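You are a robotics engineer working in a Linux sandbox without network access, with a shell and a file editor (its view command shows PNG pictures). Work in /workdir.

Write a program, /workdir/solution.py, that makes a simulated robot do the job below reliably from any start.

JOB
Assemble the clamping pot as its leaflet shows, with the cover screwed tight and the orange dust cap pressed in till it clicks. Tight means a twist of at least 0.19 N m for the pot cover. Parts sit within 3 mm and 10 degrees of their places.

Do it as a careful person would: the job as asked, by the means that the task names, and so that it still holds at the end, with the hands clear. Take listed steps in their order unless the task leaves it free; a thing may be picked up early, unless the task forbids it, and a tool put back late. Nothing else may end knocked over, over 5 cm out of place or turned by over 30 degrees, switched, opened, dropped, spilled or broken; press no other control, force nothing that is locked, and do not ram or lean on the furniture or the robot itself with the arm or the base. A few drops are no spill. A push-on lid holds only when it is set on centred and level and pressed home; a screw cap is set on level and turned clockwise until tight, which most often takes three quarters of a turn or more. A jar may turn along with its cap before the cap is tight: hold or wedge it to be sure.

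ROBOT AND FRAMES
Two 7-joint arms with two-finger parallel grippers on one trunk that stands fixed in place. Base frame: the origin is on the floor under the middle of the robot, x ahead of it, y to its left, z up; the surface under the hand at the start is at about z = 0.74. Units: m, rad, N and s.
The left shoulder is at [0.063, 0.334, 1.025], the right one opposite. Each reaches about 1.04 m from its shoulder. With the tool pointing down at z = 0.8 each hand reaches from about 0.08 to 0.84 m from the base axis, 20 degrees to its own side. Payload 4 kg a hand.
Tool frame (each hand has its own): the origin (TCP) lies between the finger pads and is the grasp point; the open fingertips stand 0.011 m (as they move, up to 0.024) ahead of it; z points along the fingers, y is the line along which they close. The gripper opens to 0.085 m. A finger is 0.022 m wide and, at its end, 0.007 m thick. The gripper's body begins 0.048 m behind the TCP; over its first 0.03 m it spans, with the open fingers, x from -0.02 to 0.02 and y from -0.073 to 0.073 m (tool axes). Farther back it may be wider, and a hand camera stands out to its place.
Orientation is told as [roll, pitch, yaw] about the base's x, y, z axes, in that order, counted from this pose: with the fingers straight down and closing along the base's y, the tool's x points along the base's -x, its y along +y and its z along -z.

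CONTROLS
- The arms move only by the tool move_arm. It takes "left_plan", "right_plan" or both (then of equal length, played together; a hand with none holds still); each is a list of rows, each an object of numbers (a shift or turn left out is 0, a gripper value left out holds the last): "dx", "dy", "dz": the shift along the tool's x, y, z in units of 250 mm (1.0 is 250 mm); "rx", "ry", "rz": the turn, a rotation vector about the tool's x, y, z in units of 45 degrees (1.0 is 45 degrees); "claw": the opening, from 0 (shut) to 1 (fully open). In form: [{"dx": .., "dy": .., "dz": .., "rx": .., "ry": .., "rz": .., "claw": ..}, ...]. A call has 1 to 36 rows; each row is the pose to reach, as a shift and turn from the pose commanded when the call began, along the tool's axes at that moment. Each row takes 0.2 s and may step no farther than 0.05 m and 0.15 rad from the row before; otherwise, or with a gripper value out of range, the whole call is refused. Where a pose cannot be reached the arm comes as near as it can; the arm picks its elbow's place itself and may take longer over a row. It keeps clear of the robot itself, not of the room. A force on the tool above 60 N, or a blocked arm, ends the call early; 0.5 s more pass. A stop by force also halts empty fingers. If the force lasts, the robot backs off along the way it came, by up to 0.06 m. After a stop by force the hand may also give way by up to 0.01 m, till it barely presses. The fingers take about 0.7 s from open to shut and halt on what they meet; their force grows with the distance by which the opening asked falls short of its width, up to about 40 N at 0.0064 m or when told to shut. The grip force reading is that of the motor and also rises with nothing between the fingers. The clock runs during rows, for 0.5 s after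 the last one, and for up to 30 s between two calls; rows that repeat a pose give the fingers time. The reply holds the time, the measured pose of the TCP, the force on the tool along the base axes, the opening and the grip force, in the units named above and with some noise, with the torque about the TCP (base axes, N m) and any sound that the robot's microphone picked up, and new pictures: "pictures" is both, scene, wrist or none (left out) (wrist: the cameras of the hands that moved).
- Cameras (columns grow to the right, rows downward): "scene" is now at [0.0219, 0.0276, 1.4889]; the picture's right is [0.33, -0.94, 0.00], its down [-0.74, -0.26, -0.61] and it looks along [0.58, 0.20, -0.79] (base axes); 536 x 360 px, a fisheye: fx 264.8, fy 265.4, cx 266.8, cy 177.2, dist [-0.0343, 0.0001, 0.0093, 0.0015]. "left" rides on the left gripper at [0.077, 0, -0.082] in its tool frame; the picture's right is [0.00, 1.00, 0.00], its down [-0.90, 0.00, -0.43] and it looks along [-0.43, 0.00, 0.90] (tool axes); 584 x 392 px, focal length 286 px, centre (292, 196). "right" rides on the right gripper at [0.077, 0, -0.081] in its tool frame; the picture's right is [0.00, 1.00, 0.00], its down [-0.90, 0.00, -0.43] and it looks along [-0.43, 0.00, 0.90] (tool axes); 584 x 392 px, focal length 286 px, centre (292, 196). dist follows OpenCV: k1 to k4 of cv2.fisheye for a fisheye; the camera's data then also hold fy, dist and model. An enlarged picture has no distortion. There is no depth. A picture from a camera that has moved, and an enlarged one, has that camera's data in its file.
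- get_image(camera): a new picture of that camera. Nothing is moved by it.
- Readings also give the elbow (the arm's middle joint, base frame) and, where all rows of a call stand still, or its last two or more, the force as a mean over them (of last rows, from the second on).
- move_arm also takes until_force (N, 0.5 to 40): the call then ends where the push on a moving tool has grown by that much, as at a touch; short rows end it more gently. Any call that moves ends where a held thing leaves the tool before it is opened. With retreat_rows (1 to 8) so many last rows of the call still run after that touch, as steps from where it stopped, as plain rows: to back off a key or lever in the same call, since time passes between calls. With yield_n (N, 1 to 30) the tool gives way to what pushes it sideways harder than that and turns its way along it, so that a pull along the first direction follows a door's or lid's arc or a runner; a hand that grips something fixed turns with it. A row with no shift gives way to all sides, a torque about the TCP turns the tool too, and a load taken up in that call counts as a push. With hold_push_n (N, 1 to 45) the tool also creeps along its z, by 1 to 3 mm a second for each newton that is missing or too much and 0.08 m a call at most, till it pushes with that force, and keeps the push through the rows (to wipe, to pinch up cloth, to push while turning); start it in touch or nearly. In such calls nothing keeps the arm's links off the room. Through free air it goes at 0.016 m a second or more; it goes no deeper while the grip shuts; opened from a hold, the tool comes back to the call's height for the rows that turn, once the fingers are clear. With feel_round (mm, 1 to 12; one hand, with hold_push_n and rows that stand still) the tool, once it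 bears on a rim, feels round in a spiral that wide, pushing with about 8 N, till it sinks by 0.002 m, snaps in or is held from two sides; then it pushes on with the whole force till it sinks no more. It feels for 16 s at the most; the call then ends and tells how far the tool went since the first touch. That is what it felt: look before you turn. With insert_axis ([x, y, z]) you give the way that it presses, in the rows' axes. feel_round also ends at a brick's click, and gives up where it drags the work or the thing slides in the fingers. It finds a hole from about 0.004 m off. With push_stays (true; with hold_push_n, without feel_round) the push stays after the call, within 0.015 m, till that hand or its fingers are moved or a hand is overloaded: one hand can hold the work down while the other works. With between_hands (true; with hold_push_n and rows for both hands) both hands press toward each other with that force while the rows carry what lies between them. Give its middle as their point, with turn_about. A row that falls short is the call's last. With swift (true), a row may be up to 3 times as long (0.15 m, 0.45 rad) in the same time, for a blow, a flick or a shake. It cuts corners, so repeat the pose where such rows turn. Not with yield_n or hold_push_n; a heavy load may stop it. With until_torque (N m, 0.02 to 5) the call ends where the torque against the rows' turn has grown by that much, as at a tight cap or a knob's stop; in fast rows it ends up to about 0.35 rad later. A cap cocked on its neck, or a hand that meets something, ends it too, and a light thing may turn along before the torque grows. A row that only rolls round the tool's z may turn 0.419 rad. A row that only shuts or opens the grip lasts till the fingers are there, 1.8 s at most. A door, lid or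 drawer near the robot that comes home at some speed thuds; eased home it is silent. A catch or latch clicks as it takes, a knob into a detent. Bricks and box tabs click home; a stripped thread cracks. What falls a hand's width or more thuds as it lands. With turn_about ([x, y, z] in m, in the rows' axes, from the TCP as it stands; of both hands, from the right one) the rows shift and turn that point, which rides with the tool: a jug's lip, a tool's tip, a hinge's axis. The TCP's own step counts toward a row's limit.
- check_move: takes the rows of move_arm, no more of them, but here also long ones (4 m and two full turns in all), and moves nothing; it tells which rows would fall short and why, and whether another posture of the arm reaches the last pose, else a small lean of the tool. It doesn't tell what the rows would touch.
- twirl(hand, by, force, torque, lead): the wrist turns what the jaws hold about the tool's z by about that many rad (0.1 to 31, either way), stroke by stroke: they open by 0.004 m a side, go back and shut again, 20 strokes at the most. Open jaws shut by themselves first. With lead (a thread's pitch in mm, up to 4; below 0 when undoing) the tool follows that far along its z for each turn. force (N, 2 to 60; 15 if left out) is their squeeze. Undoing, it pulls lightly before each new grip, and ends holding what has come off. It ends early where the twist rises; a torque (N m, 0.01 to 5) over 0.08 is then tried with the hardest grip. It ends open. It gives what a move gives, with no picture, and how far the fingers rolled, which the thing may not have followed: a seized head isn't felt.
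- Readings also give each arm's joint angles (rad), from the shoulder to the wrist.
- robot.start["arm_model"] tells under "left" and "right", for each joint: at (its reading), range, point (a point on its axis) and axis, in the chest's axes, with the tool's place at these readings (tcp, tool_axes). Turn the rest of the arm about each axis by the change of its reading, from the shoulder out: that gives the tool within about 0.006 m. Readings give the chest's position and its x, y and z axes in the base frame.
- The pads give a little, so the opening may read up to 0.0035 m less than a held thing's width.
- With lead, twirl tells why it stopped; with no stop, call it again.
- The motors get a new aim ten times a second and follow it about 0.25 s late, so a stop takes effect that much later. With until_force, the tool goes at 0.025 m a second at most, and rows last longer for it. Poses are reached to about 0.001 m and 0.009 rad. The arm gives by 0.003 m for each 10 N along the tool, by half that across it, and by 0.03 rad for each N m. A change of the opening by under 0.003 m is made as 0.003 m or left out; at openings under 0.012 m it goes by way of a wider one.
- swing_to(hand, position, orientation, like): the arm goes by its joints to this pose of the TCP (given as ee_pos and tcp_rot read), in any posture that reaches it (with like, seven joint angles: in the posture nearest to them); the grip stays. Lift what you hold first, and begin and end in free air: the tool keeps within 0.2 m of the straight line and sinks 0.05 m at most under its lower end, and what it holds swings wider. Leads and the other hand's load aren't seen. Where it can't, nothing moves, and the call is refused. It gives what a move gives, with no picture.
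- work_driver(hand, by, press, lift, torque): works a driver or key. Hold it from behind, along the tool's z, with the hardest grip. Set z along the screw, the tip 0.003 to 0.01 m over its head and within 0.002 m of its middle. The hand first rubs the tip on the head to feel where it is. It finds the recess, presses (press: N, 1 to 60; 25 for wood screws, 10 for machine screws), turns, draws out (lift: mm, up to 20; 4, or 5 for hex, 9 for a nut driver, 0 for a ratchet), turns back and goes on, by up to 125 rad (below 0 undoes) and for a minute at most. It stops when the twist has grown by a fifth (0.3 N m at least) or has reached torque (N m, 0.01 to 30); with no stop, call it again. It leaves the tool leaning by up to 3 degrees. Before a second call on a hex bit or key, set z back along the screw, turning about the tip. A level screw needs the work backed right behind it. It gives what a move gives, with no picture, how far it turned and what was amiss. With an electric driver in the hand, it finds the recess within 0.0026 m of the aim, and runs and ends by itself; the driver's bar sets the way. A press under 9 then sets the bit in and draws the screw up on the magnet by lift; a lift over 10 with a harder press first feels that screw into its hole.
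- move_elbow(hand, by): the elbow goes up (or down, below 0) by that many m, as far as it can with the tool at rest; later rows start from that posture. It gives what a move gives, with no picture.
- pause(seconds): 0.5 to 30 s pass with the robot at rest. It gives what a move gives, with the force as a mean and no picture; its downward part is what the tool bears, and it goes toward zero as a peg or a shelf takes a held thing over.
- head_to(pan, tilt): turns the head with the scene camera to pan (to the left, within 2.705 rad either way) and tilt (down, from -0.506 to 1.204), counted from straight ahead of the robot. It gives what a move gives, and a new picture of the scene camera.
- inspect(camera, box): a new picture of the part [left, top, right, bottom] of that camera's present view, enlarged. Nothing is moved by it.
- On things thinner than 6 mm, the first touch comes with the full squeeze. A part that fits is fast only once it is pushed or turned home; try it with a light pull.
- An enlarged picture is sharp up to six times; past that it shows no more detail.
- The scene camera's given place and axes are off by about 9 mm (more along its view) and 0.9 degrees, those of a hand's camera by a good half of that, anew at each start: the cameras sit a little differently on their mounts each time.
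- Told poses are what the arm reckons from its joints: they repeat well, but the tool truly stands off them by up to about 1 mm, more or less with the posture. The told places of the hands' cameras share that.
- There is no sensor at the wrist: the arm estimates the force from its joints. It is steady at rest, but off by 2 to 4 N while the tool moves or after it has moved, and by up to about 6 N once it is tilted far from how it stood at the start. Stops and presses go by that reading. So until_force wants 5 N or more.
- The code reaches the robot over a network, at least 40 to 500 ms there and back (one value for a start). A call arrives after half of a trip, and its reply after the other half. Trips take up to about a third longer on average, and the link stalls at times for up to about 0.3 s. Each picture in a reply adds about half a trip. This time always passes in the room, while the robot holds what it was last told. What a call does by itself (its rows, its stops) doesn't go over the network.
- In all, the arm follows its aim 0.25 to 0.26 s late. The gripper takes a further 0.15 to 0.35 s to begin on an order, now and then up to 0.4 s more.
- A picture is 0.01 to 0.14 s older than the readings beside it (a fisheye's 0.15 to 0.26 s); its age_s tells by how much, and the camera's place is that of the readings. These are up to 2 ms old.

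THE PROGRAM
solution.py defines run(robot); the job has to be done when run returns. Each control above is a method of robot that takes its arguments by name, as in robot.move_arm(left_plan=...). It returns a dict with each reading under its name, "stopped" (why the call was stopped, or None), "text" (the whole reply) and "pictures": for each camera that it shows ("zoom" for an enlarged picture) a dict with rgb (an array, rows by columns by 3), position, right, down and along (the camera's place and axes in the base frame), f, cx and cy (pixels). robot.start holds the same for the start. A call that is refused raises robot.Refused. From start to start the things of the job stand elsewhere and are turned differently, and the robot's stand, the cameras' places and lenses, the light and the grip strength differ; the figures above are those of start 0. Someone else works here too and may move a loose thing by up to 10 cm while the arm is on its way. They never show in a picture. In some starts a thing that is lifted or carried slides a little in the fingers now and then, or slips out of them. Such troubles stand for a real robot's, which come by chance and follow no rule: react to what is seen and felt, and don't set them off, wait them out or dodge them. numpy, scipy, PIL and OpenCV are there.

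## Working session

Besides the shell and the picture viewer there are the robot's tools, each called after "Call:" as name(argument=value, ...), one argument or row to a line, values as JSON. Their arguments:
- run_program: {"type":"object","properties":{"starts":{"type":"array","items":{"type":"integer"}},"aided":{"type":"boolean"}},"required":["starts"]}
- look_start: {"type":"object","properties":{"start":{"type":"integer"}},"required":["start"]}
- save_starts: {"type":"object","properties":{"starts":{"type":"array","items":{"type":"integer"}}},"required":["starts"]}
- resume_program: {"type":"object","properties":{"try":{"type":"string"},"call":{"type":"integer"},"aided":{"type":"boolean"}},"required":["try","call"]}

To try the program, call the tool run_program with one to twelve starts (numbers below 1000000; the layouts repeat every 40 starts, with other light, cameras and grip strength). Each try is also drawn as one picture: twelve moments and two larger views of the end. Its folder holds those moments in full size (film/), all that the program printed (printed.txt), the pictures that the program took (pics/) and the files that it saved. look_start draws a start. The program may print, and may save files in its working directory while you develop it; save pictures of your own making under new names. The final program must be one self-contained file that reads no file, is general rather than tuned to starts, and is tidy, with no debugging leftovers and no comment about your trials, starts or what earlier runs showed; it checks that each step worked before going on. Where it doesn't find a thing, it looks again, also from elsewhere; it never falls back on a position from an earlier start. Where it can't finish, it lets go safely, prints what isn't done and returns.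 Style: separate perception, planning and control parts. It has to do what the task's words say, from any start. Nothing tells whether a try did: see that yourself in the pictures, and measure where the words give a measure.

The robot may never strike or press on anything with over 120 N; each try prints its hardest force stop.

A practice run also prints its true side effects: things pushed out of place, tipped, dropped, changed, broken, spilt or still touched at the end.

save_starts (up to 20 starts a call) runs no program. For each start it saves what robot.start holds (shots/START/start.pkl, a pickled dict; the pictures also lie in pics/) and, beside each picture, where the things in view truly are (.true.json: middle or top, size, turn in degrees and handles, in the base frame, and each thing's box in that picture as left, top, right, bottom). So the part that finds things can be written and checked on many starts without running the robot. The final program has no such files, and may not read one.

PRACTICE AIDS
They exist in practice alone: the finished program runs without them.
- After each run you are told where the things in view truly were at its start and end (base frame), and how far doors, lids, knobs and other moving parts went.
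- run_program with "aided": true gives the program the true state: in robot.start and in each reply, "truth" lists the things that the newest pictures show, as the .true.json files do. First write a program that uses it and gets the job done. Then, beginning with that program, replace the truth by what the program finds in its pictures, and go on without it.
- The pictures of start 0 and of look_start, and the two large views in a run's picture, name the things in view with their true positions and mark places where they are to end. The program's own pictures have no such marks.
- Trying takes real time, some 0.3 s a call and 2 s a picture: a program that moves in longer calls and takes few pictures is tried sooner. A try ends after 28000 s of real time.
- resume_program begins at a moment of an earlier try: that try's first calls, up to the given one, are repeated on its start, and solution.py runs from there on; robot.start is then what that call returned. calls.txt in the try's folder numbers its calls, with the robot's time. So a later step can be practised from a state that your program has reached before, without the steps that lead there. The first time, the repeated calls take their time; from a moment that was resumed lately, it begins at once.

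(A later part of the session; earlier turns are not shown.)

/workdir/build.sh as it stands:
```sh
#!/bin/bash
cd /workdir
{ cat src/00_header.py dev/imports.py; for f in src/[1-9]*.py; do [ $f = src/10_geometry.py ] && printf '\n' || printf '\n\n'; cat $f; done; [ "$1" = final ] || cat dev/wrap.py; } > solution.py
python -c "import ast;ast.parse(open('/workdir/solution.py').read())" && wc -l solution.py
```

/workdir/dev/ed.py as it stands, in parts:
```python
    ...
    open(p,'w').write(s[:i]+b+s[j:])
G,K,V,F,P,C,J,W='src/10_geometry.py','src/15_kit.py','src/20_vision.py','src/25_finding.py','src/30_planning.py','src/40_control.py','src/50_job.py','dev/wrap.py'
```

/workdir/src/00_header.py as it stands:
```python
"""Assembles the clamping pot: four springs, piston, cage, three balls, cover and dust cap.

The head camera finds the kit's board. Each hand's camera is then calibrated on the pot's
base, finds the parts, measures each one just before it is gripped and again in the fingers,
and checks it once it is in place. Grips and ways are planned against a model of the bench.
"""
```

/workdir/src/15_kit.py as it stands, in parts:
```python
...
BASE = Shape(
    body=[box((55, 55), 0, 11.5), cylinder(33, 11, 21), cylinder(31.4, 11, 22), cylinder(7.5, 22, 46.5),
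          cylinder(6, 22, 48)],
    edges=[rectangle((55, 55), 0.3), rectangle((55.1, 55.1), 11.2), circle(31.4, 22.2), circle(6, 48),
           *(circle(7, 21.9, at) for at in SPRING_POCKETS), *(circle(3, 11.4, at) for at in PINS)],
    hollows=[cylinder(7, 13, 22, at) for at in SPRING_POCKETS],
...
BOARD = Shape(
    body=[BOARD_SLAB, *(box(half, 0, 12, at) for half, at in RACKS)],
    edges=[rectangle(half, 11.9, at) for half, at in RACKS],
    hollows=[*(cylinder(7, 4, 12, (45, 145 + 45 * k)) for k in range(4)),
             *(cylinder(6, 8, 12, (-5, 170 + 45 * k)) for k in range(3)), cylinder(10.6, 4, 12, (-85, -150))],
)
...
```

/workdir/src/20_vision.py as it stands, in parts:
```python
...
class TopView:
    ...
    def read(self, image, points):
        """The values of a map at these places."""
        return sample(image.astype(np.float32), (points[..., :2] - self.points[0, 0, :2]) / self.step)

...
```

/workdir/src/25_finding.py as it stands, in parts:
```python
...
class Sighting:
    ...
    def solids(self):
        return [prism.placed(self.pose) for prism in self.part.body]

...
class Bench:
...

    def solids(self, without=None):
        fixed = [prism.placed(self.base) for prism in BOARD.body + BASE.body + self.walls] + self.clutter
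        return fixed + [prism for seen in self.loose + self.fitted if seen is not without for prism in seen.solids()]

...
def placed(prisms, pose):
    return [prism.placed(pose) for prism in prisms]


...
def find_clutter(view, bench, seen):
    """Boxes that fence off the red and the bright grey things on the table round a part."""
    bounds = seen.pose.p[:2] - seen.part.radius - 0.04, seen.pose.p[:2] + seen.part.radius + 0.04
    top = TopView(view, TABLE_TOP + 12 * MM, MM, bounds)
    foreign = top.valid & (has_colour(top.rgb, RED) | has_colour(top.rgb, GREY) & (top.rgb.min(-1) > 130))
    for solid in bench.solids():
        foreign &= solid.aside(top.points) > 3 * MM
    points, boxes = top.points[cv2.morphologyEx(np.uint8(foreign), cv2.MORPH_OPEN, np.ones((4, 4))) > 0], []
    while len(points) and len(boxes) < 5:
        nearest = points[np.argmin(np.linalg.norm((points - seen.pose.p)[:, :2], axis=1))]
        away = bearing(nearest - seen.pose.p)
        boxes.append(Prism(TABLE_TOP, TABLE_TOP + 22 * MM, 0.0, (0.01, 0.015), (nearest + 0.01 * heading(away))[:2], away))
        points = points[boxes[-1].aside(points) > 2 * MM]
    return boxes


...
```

```bash
cd /workdir; cat src/40_control.py
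```

```text
# ======================================================================================
# Control: one arm with its gripper and camera
# ======================================================================================


class Setback(Exception):
    """A step went wrong in a way that allows another try."""


class Cramped(Setback):
    """An arm didn't get to a pose."""


class Unfinished(Exception):
    """The job can't be brought to its end."""


class Arm:
    """Moves an arm in the bench's coordinates, which differ from its own by a small offset."""

    def __init__(self, robot, side):
        self.robot, self.side, self.reading = robot, side, robot.start
        self.sign = 1.0 if side == "left" else -1.0
        self.offset, self.skew = np.zeros(3), Pose()
        self.aim, self.parked, self.heard = self.pose, False, ""
        chest = Pose(robot.start["chest position"], np.transpose(robot.start["chest axes"]))
        self.reach = Reach(chest.apply(robot.start["arm_model"][side]["point"][1]))
        self.lens = View(robot.start["pictures"][side])
        self.mount = self.pose.inverse() @ self.lens.camera
        rest = self.reach.shoulder + [0.27, 0.23 * self.sign, 0.0]
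        self.rest = Pose(rest, attitude(self.reach.azimuth(rest) + np.pi))

    def read(self, name):
        return self.reading[f"{self.side}_{name}"]

    @property
    def pose(self):
        axes = Rotation.from_euler("xyz", self.read("tcp_rot")).as_matrix() @ POINTING_DOWN
        return Pose(self.read("ee_pos") - self.offset, axes)

    @property
    def width(self):
        return self.read("width")

    def call(self, control, **arguments):
        """Runs one of the robot's controls and keeps its readings."""
        try:
            self.reading, self.parked = getattr(self.robot, control)(**arguments), False
        except self.robot.Refused as refusal:
            raise Setback(f"{control} was refused: {refusal}") from refusal
        self.heard += self.reading.get("heard", "")
        return self.reading["stopped"]

    def play(self, poses, width=None, **options):
        """Takes the tool through poses, one a row. Returns why it was stopped, or None."""
        while poses:
            rows = []
            for pose in poses[:36]:
                step = self.aim.inverse() @ pose
                spin = Rotation.from_matrix(step.R).as_rotvec()
                if np.linalg.norm(spin) > 2.9:
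                    break
                row = dict(zip(("dx", "dy", "dz", "rx", "ry", "rz"), np.r_[step.p / 0.25, spin / (np.pi / 4)].tolist()))
                rows.append(row if width is None else {**row, "claw": float(min(width / FULL_OPENING, 1.0))})
            stopped = self.call("move_arm", **{f"{self.side}_plan": rows}, **options)
            self.aim, poses = poses[len(rows) - 1], poses[len(rows) :]
            if stopped:
                self.aim = self.pose
                if "left the tool" in stopped:
                    raise Setback("the part slipped out of the fingers")
                return stopped
            astray = np.linalg.norm(self.aim.p - self.pose.p) > 0.012 or angle_between(self.aim.R, self.pose.R) > 0.06
            if astray and not options:
                self.reach.barred = self.reach.barred[-2:] + [self.reach.wrist(self.aim)]
                self.aim = self.pose
                raise Cramped(f"the {self.side} arm fell short")
        return None

    def follow(self, poses, width=None):
        """Goes through free air from pose to pose and comes to rest at the last."""
        stopped = self.play(poses + poses[-1:] * 2, width)
        if stopped:
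            raise Setback(f"the {self.side} arm was {stopped}")
        self.aim = self.pose

    def go(self, goal, step=0.01, width=None):
        self.follow(between(self.reach, self.aim, goal, step), width)

    def home_in(self, goal):
        """Makes up for what is left between the tool and a goal close by."""
        for _ in range(3):
            error = self.pose.inverse() @ goal
            if np.linalg.norm(error.apply([0, 0, 0.03]) - [0, 0, 0.03]) < 0.3 * MM and angle_between(error.R, np.eye(3)) < 0.01:
                break
            self.go(goal)

    def feel_to(self, z, step, force):
        """Takes the tool straight down or up to a height, unless a force holds it. Returns whether one does."""
        line = self.aim
        for _ in range(4):
            before = self.aim.p[2]
            if not self.play(between(self.reach, self.aim, line.at_height(z), step), until_force=force):
                return False
            self.aim = line.at_height(self.pose.p[2])
            if abs(before - self.aim.p[2]) < 0.4 * MM:
                break
        return True

    def set_fingers(self, width):
        """Opens or shuts the fingers where they are, without pressing up or down."""
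        self.play([self.aim.at_height(self.pose.p[2])] * 3, width)

    def twirl(self, by, torque):
        """Turns a threaded part until the twist rises to a torque. Returns how far, or None if it doesn't rise."""
        rolled, lead = 0.0, float(np.sign(by)) * THREAD_PITCH_MM
        while rolled < abs(by):
            stopped = self.call("twirl", hand=self.side, by=float(np.clip(by, -12, 12)), force=30, torque=torque, lead=lead)
            self.aim = self.pose
            rolled += max(abs(self.reading["fingers rolled"]), 2.0)
            if stopped:
                return rolled if "torque asked for" in stopped else None
        return None

    def rise(self, by, step=0.01):
        self.go(self.aim.raised(by), step)

    def park(self):
        """Brings the empty hand to rest beside the robot, with the arm in its plain posture."""
        joints = [-self.sign * self.reach.azimuth(self.rest.p), 0.0, 0.0, 2.0, 0.0, 1.1, 0.0]
        orientation = Rotation.from_matrix(self.rest.R @ POINTING_DOWN).as_euler("xyz")
        position = self.rest.p + self.offset
        self.call("swing_to", hand=self.side, position=position.tolist(), orientation=orientation.tolist(), like=joints)
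        self.aim, self.parked = self.pose, True

    def look(self, point, field):
        """An enlarged picture that spans `field` across at a point."""
        seen = (self.pose @ self.mount @ self.skew).local(point)
        half = np.clip(field / 2 * self.lens.focal[0] / seen[2], self.lens.size[0] / 12, self.lens.size[0] / 2)
        half = half * self.lens.size / self.lens.size[0]
        middle = np.clip(self.lens.pixels(seen), half, self.lens.size - half)
        box = np.r_[middle - half, middle + half].astype(int).tolist()
        view = View(self.robot.inspect(camera=self.side, box=box)["pictures"]["zoom"])
        view.camera = (view.camera @ self.skew).shifted(-self.offset)
        return view
```

```bash
cd /workdir; cat src/50_job.py
```

```text
# ======================================================================================
# The job
# ======================================================================================

# Where the hands' cameras look for parts, in the base's axes: first over the board, then round it.
NEAR_SPOTS = [(0.06, -0.2), (-0.11, -0.2), (-0.03, 0.0), (-0.11, 0.23), (0.07, 0.23)]
FAR_SPOTS = [(0.17, 0.2), (0.05, 0.4), (-0.12, 0.4), (-0.2, 0.2), (-0.2, -0.1), (-0.05, -0.36), (0.12, -0.05)]
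# Where they look, from low down and in which direction, for a ball that has rolled under something.
LOW_SPOTS = [(0.19, 0.24, 0.0), (0.19, 0.17, 0.3), (0.2, 0.3, -0.5), (0.2, 0.1, 0.5), (0.2, 0.22, 0.4), (0.22, 0.37, 0.0)]
SAFE_HEIGHT = TABLE_TOP + 0.09
TIGHT_TORQUE = 0.35


class Job:
    """Assembles the pot step by step, checking each step by touch and by eye."""

    def __init__(self, robot):
        self.robot = robot
        self.arms = [Arm(robot, "right"), Arm(robot, "left")]
        self.arm, self.bench = self.arms[0], None
        self.load = None

    # ---- Getting about

    def use(self, arm):
        """Makes an arm the working one; the other goes out of the way."""
        if arm is not self.arm:
            self.withdraw()
            self.arm = arm

    def withdraw(self):
        if not self.arm.parked:
            if self.bench:
                self.travel(self.arm.rest, FULL_OPENING)
            self.arm.park()

    def outline(self, width):
        """Points on the working hand and on what it holds."""
        points = hand_points(round(width, 3), round(width, 3))
        return points if self.load is None else np.vstack([points, self.load.pose.apply(self.load.part.surface)])

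    def travel(self, goal, width=None):
        """Takes the working hand to a pose over the top of everything known."""
        arm, solids = self.arm, self.bench.solids()
        points = np.vstack([self.outline(arm.width), self.outline(width or arm.width)])
        step, above = (0.025, 0.012) if self.load or gap(arm.aim.p, goal.p) < 0.1 else (0.038, 0.05)
        arm.follow(plan_route(arm.reach, solids, arm.aim, goal, points, step, above), width)

    # ---- Looking

    def view(self, point, field, distance, yaw=None, slant=0.25, pitch=0.25):
        """Takes the working hand's camera over a point and returns its picture."""
        yaw = self.arm.reach.azimuth(point) + np.pi if yaw is None else yaw
        tool = plan_view(self.arm, self.bench.solids(), point, distance, yaw, slant, pitch)
        if tool is None:
            raise Setback(f"the {self.arm.side} camera can't be brought over {np.round(point, 2)}")
        self.travel(tool, FULL_OPENING)
        return self.arm.look(point, field)

    def nearest_arm(self, point):
        return min(self.arms, key=lambda arm: gap(arm.reach.shoulder, point) + 0.04 * arm.parked)

    def survey(self, point):
        """Takes a wide look at the loose parts round a point."""
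        self.use(self.nearest_arm(point))
        view = self.view(np.r_[point[:2], BOARD_TOP], 0.40, 0.35, yaw=np.pi)
        self.bench.update(view)
        return view

    def look_down(self, point, part):
        """Takes a close look from straight above; returns it with the parts of a kind that it shows."""
        view = self.view(point, 0.18, 0.2 + part.half_height)
        fresh = self.bench.update(view, point[2] - part.half_height)
        return view, sorted((seen for seen in fresh if seen.part is part), key=lambda seen: gap(seen.pose.p, point))

    def look_under(self, point, yaw):
        """Looks from low down for a ball that is hidden from above, and returns it or None."""
        plan = plan_low_view(self.arms, self.bench.solids(), point, yaw)
        if plan is None:
            return None
        self.use(plan[0])
        self.travel(plan[1], FULL_OPENING)
        seen = find_tucked_ball(self.arm.look(point, 0.2), self.bench, point)
        return seen and find_tucked_ball(self.arm.look(seen.pose.p, 0.09), self.bench, seen.pose.p)

    def search(self, part):
        """The loose parts of a kind, looked for all over the bench if none is known."""
        base = self.bench.base
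        spots = [base.apply([*spot, 0]) for spot in NEAR_SPOTS + FAR_SPOTS]
        low_spots = [(base.apply([x, y, 0]), base.yaw + yaw) for x, y, yaw in LOW_SPOTS if part is BALL]
        while not any(seen.part is part for seen in self.bench.loose):
            if spots:
                with suppress(Setback):
                    self.survey(spots.pop(0))
            elif low_spots:
                self.bring_out(self.look_under(*low_spots.pop(0)))
            else:
                raise Unfinished(f"no loose {part.name} is to be found")
        return [seen for seen in self.bench.loose if seen.part is part]

    # ---- Getting ready

    def prepare(self):
        """Finds the board, sets both hands' cameras right on the base and looks over the parts."""
        for arm in self.arms:
            arm.park()
        for pan, tilt in [(-0.1, 0.85), (0.3, 0.85), (-0.5, 0.85), (0.0, 0.6), (0.0, 1.1), (0.8, 0.8), (-0.9, 0.8)]:
            scene = View(self.robot.head_to(pan=pan, tilt=tilt)["pictures"]["scene"])
            rough = find_board(scene)
            if rough:
                break
        else:
            raise Unfinished("the board is not to be found")
        self.bench = Bench(rough, find_leaflet(scene, rough))
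        bases, views = [], []
        for arm in self.arms:
            bases.append(self.attempt(lambda: self.calibrate(arm)))
            self.bench.base = Pose(bases[0].p, self.bench.base.R)
            arm.offset = bases[-1].p - bases[0].p
            arm.aim = arm.pose
            for spot in NEAR_SPOTS:
                if (spot[1] > 0) == (arm.side == "left"):
                    views.append(self.attempt(lambda: self.survey(self.bench.base.apply([*spot, 0]))))
        self.bench.base, _ = fit_pose(views, BOARD, self.bench.base, [0, 0, 0, 0, 0, 0.03], 6 * MM)

    def calibrate(self, arm):
        """Corrects an arm's camera and returns where that arm finds the base."""
        self.use(arm)
        arm.skew, views, poses = Pose(), [], []
        boss = self.bench.base.p + UP * 22 * MM
        for field, distance, twist, slant, pitch in [(0.3, 0.28, 0, 0.25, 0.25), (0.2, 0.2, 0, 0.25, 0.25),
                                                     (0.18, 0.19, -1.9, 0.45, 0), (0.18, 0.18, 0, 0.45, 0),
                                                     (0.18, 0.19, 1.9, 0.45, 0)]:
            view = self.view(boss, field, distance, arm.reach.azimuth(boss) + np.pi + twist, slant, pitch)
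            pose = find_base(view, self.bench.base)
            if pose:
                boss = boss if views else view.along_ray(pose.p + UP * 22 * MM, boss[2])
                views.append(view)
                poses.append(pose)
        if len(views) < 4:
            raise Setback("the base is not seen clearly")
        arm.skew, base, quality = calibrate(views, poses)
        if quality < 0.6:
            raise Setback("the views of the base disagree")
        return base

    # ---- Moving one part

    def bring(self, part, seat):
        """Makes one move towards a loose part's being in a seat. Returns whether it was put there."""
        known = sorted(self.search(part), key=lambda seen: (seen.lies, gap(seen.pose.p, seat.p)))
        moves = (plan_next_move(self.bench, self.arms, seen, seat) for seen in known)
        move = next(filter(None, moves), None)
        seen = move.seen if move and move.seen.part is part else known[0]
        self.use(move.arm if move else self.nearest_arm(seen.pose.p))
        from_above, found = self.look_down(seen.pose.p, part)
        if not found:
            self.bench.loose = [other for other in self.bench.loose if other is not seen]
            self.survey(seen.pose.p)
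            raise Setback(f"the {part.name} is no longer where it was")
        if gap(found[0].pose.p, seen.pose.p) > 0.03:
            from_above, found = self.look_down(found[0].pose.p, part)
        seen = found[0] if found else seen
        self.bench.clutter = []
        self.bench.clutter = find_clutter(from_above, self.bench, seen)
        move = self.close_in(seen, seat, from_above)
        self.take(move)
        self.put(move)
        return move.final

    def close_in(self, seen, seat, from_above):
        """Hovers over the part to be moved next until a look from there confirms the plan."""
        move = None
        for _ in range(4):
            move = move or plan_next_move(self.bench, self.arms, seen, seat)
            if move is None and self.bench.clutter:
                self.bench.clutter = []
                continue
            if move is None:
                raise Setback(f"there is no way to take the {seen.part.name}")
            if move.arm is not self.arm:
                self.use(move.arm)
                from_above = self.view(move.seen.pose.p, 0.18, 0.2 + move.seen.part.half_height)
            part, points = move.seen.part, hand_points(move.opening, move.opening)
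            self.travel(raised_clear(self.bench.solids(), move.pick, points, 0.02, 0.04), move.opening)
            close_up = self.arm.look(move.seen.pose.p + UP * 0.6 * part.half_height, 0.045 + 3 * part.radius)
            measured = measure(from_above, close_up, self.bench, move.seen)
            if measured.quality < 0.35:
                raise Setback(f"the {part.name} doesn't look as it did from above")
            move.seen.pose = measured.pose
            earlier, move = move, move.replan()
            move = move and move._replace(final=earlier.final)
            if move and angle_between(move.pick.R, earlier.pick.R) < 0.4 and gap(move.pick.p, earlier.pick.p) < 0.012:
                return move
        raise Setback(f"no steady plan to take the {seen.part.name}")

    def bring_out(self, seen):
        """Takes a part that was seen under an overhang, if one was, to a free spot on the board."""
        move = seen and plan_set_aside(self.bench, self.arms, seen, grips_from_above)
        if move:
            self.use(move.arm)
            self.travel(move.pick.shifted(-seen.way_in).raised(0.04), move.opening)
            self.take(move)
            self.put(move)

    def take(self, move):
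        """Grips the part of a move and lifts it clear; under an overhang the fingers go in and out level."""
        arm, part, tucked = self.arm, move.seen.part, move.seen.way_in is not None
        entry = move.pick.shifted(-move.seen.way_in) if tucked else move.pick
        above = raised_clear(self.bench.solids(), entry, hand_points(move.opening, part.grip), 8 * MM, 0.008)
        self.bench.misses.append(move.pick)
        arm.go(above.at_height(arm.aim.p[2]), width=move.opening)
        arm.go(above)
        arm.home_in(above)
        arm.feel_to(entry.p[2], 2 * MM, 7)
        if arm.pose.p[2] > entry.p[2] + 2 * MM:
            raise Setback(f"the fingers met something over the {part.name}")
        if tucked:
            arm.go(move.pick, step=3 * MM)
        arm.set_fingers(0.0)
        closed_to, held = arm.width, between_pads(arm.pose.inverse() @ move.seen.pose)
        missed = abs(closed_to - part.grip) > 3 * MM
        if missed:
            arm.set_fingers(move.opening)
        if tucked:
            arm.go(entry.raised(2 * MM), step=3 * MM)
        if missed:
            raise Setback(f"the fingers closed to {closed_to / MM:.0f} mm on the {part.name}")
        self.bench.remove(move.seen)
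        self.bench.misses = []
        self.load = Sighting(part, held)
        self.lift(0.015)

    def lift(self, by):
        """Lifts the load, but lets it go if it holds fast."""
        part = self.load.part
        if self.arm.feel_to(self.arm.aim.p[2] + by, 4 * MM, 12):
            self.let_go()
            raise Setback(f"the {part.name} holds fast")

    def put(self, move):
        """Carries the held part to the goal of a move and lets it go there."""
        part = self.load.part
        for _ in range(3):
            place = self.hover_over(move.goal, move.place)
            if self.lower_to(place, feel_round=move.final and part is not BALL):
                break
            self.lift(0.012)
        else:
            raise Setback(f"the {part.name} doesn't go into its place")
        self.let_go()

    def hover_over(self, goal, place):
        """Holds the load just over its goal, as it now sits in the fingers; returns where the tool must go."""
        arm, part, solids = self.arm, self.load.part, self.bench.solids()
        place = tool_for(goal, place, self.load.pose, part)
        self.travel(raised_clear(solids, place, self.outline(part.grip), 0.014, 0.008))
        for _ in range(3):
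            if arm.width < part.grip - 4 * MM:
                raise Setback(f"the {part.name} slipped out of the fingers")
            view = arm.look((arm.pose @ self.load.pose).p + UP * 0.5 * part.half_height, 0.035 + 3 * part.radius)
            held, quality = measure_in_hand(view, part, arm.pose, self.load.pose)
            slid = np.linalg.norm(held.p - self.load.pose.p) + 0.02 * angle_between(held.R, self.load.pose.R)
            if quality > 0.35:
                self.load.pose = held
            place = tool_for(goal, place, self.load.pose, part)
            above = raised_clear(solids, place, self.outline(part.grip), 0.008, 0.005)
            if slid < 1.5 * MM or quality <= 0.35:
                break
            self.travel(above.raised(0.003))
        arm.home_in(above)
        return place

    def lower_to(self, place, feel_round):
        """Lowers the load until it rests. Returns whether it got as deep as it should."""
        arm, part, z = self.arm, self.load.part, place.p[2]
        if arm.aim.p[2] > z + 0.02 and not arm.feel_to(z + 0.0125, 3 * MM, 7):
            arm.home_in(place.raised(0.0125))
        beyond = 0.0 if part is BALL else 3 * MM
        arm.feel_to(z - beyond, 1.2 * MM, 6)
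        if arm.pose.p[2] > z + 2.5 * MM and feel_round:
            arm.play([arm.aim] * 2, hold_push_n=8, feel_round=4)
            arm.aim = arm.pose
            arm.feel_to(z - beyond, 1.2 * MM, 6)
        return arm.pose.p[2] < z + 2.5 * MM

    def let_go(self):
        """Opens the fingers a little and draws them off the part."""
        arm, part = self.arm, self.load.part
        self.bench.loose.append(Sighting(part, arm.pose @ self.load.pose))
        self.load = None
        arm.set_fingers(parting_width(part))
        arm.rise(0.03, step=0.006)

    def recover(self):
        """After a setback: puts down what is still held, or looks where it fell, and frees the hand."""
        arm = self.arm
        if self.load and arm.width > self.load.part.grip - 4 * MM:
            held = Sighting(self.load.part, arm.pose @ self.load.pose)
            goal = Pose(free_spots(self.bench, [arm], held)[0] + UP * held.part.half_height, held.pose.R)
            goal = goal if held.lies else Pose(goal.p, turn(arc_between(held.pose.axis * np.sign(held.pose.axis[2]), UP)) @ goal.R)
            self.lower_to(self.hover_over(goal.at_height(BOARD_TOP + held.part.stance(goal.R)), arm.aim), False)
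            self.let_go()
        elif self.load:
            self.load = None
            arm.rise(0.03)
            self.survey(arm.pose.p)
        elif not arm.parked and arm.aim.p[2] < SAFE_HEIGHT + 0.03:
            arm.rise(0.04)

    def attempt(self, step, tries=4):
        """Runs a step, and runs it again after a setback."""
        for _ in range(tries):
            try:
                return step()
            except Setback as setback:
                reason = str(setback)
                print(f"Setback: {reason}")
                with suppress(Setback):
                    self.recover()
                if isinstance(setback, Cramped) and not self.load:
                    with suppress(Setback):
                        self.withdraw()
        raise Unfinished(reason)

    # ---- The steps of the leaflet

    def empty_seats(self, part, seats):
        """Looks into the pot and returns the seats in which no such part sits as it should."""
        self.bench.fitted = [seen for seen in self.bench.fitted if seen.part is not part]
        _, found = self.look_down(np.mean([seat.p for seat in seats], axis=0), part)
        empty = []
        for seat in seats:
            sitting = [seen for seen in found if sits_in(seen, seat)]
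            if sitting:
                self.bench.loose.remove(sitting[0])
                self.bench.fitted.append(Sighting(part, Pose(sitting[0].pose.p, seat.R if part is not CAGE else turn(UP * sitting[0].pose.yaw)).at_height(seat.p[2])))
            else:
                empty.append(seat)
        return empty

    def fit(self, part, seats, drop=0.0):
        """Fills seats with parts of one kind, each let go from `drop` above its seat."""
        empty = seats
        check = any(seen.part is part and gap(seen.pose.p, self.bench.base.p) < 0.035 for seen in self.bench.loose)
        for _ in range(5 * len(seats) + 4):
            if check:
                empty = self.attempt(lambda: self.empty_seats(part, seats))
            if not empty:
                return
            check = self.attempt(lambda: self.bring(part, empty[0].raised(drop)), tries=6)
        raise Unfinished(f"the {part.name} doesn't stay in its place")

    def fit_springs(self):
        self.fit(SPRING, [self.bench.base @ seat for seat in SPRING_SEATS])

    def fit_piston(self):
        self.fit(PISTON, [self.bench.base @ PISTON_SEAT])

    def fit_cage(self):
        self.fit(CAGE, [self.bench.base @ CAGE_SEAT])

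    def fit_balls(self):
        cage = next(seen.pose for seen in self.bench.fitted if seen.part is CAGE)
        self.fit(BALL, [cage @ seat for seat in BALL_SEATS], drop=5 * MM)

    def screw_on_cover(self):
        self.fit(COVER, [self.bench.base @ COVER_SET_ON])
        self.attempt(self.tighten)

    def stand_over(self, tips, width):
        """Brings the upright hand's fingertips to a point on the pot's axis, from above."""
        self.use(min(self.arms, key=lambda arm: max(gap(arm.reach.shoulder, tips), 0.68) + 0.005 * arm.parked))
        tool = Pose(tips + UP * tip_ahead(width), attitude(self.arm.reach.azimuth(tips) + np.pi))
        self.travel(tool.raised(0.025), width + 0.014 * (width > 0))
        self.arm.home_in(tool.raised(0.016))
        self.arm.feel_to(tool.p[2], 2 * MM, 7)

    def height_over(self, part, seat):
        """Draws the hand off a part and looks how high that stands over its seat."""
        self.arm.rise(0.03)
        self.arm.set_fingers(FULL_OPENING)
        return height_over(self.arm.look(seat.p + UP * 0.7 * part.half_height, 0.035 + 3 * part.radius), part, seat)

    def tighten(self):
        """Turns the cover, which is set on, until it is tight; a cocked one is turned back."""
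        seat, tips = self.bench.base @ COVER_SEAT, self.bench.base.apply(COVER_SET_ON.p + UP * 24 * MM)
        self.stand_over(tips, COVER.grip)
        rolled = self.arm.twirl(36.0, TIGHT_TORQUE)
        self.arm.set_fingers(COVER.grip + 0.014)
        height = self.height_over(COVER, seat)
        if rolled is None:
            raise Setback("the cover doesn't get tight")
        if rolled < 4 * np.pi if height is None else height > 2.5 * MM:
            self.stand_over(tips, COVER.grip)
            self.arm.twirl(-rolled - 1.0, 2 * TIGHT_TORQUE)
            self.arm.set_fingers(COVER.grip + 0.014)
            raise Setback("the cover jams before it is down")
        next(seen for seen in self.bench.fitted if seen.part is COVER).pose = seat

    def press_in_cap(self):
        for arm in self.arms:
            arm.heard = ""
        self.fit(CAP, [self.bench.base @ CAP_SET_IN])
        self.attempt(self.press)

    def press(self):
        """Presses the dust cap, which is set in, with the shut fingertips until it clicks."""
        seat = self.bench.base @ CAP_SEAT
        self.stand_over(seat.p + UP * (CAP.half_height + 3 * MM), 0.0)
        self.arm.play(between(self.arm.reach, self.arm.aim, self.arm.aim.raised(-0.022), 0.7 * MM), until_force=22)
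        self.arm.go(self.arm.aim.at_height(self.arm.pose.p[2] + 3 * MM))
        height = self.height_over(CAP, seat)
        if not any("snap" in arm.heard for arm in self.arms) and (height is None or height > 0.6 * MM):
            raise Setback("the dust cap doesn't click in")

    def finish(self):
        """Leaves nothing in the hands, and the hands clear of the work."""
        with suppress(Setback):
            self.recover()
        with suppress(Setback):
            self.withdraw()


def run(robot):
    job = Job(robot)
    steps = [
        ("find the base on its board", job.prepare),
        ("put the four springs into the base", job.fit_springs),
        ("put the piston on the post", job.fit_piston),
        ("put the cage on the piston", job.fit_cage),
        ("put the three balls into the cage", job.fit_balls),
        ("screw the cover tight", job.screw_on_cover),
        ("press the dust cap in", job.press_in_cap),
    ]
    try:
        while steps:
            steps[0][1]()
            print(f"Done: {steps.pop(0)[0]}.")
    except (Unfinished, Setback) as reason:
        print(f"Not done: {'; '.join(name for name, _ in steps)} ({reason}).")
    job.finish()
```

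```bash
cd /workdir; python - <<'E'
import re
p='src/50_job.py'; s=open(p).read()
s=s.replace("        self.bench.clutter = []\n        self.bench.clutter = find_clutter","        self.bench.clutter = find_clutter")
open(p,'w').write(s)
p='src/25_finding.py'; s=open(p).read()
s=s.replace("""    for solid in bench.solids():
        foreign &= solid.aside""","""    for solid in bench.solids(clutter=False):
        foreign &= solid.aside""")
s=s.replace("""    def solids(self, without=None):
        fixed = [prism.placed(self.base) for prism in BOARD.body + BASE.body + self.walls] + self.clutter
""","""    def solids(self, without=None, clutter=True):
        fixed = placed(BOARD.body + BASE.body + self.walls, self.base) + (self.clutter if clutter else [])
""")
open(p,'w').write(s)
E
./build.sh; cat dev/imports.py
```

```text
2042 solution.py
from contextlib import suppress
from functools import cache, cached_property, partial
from itertools import product
from typing import Callable, NamedTuple

import cv2
import numpy as np
from scipy.spatial.transform import Rotation
```

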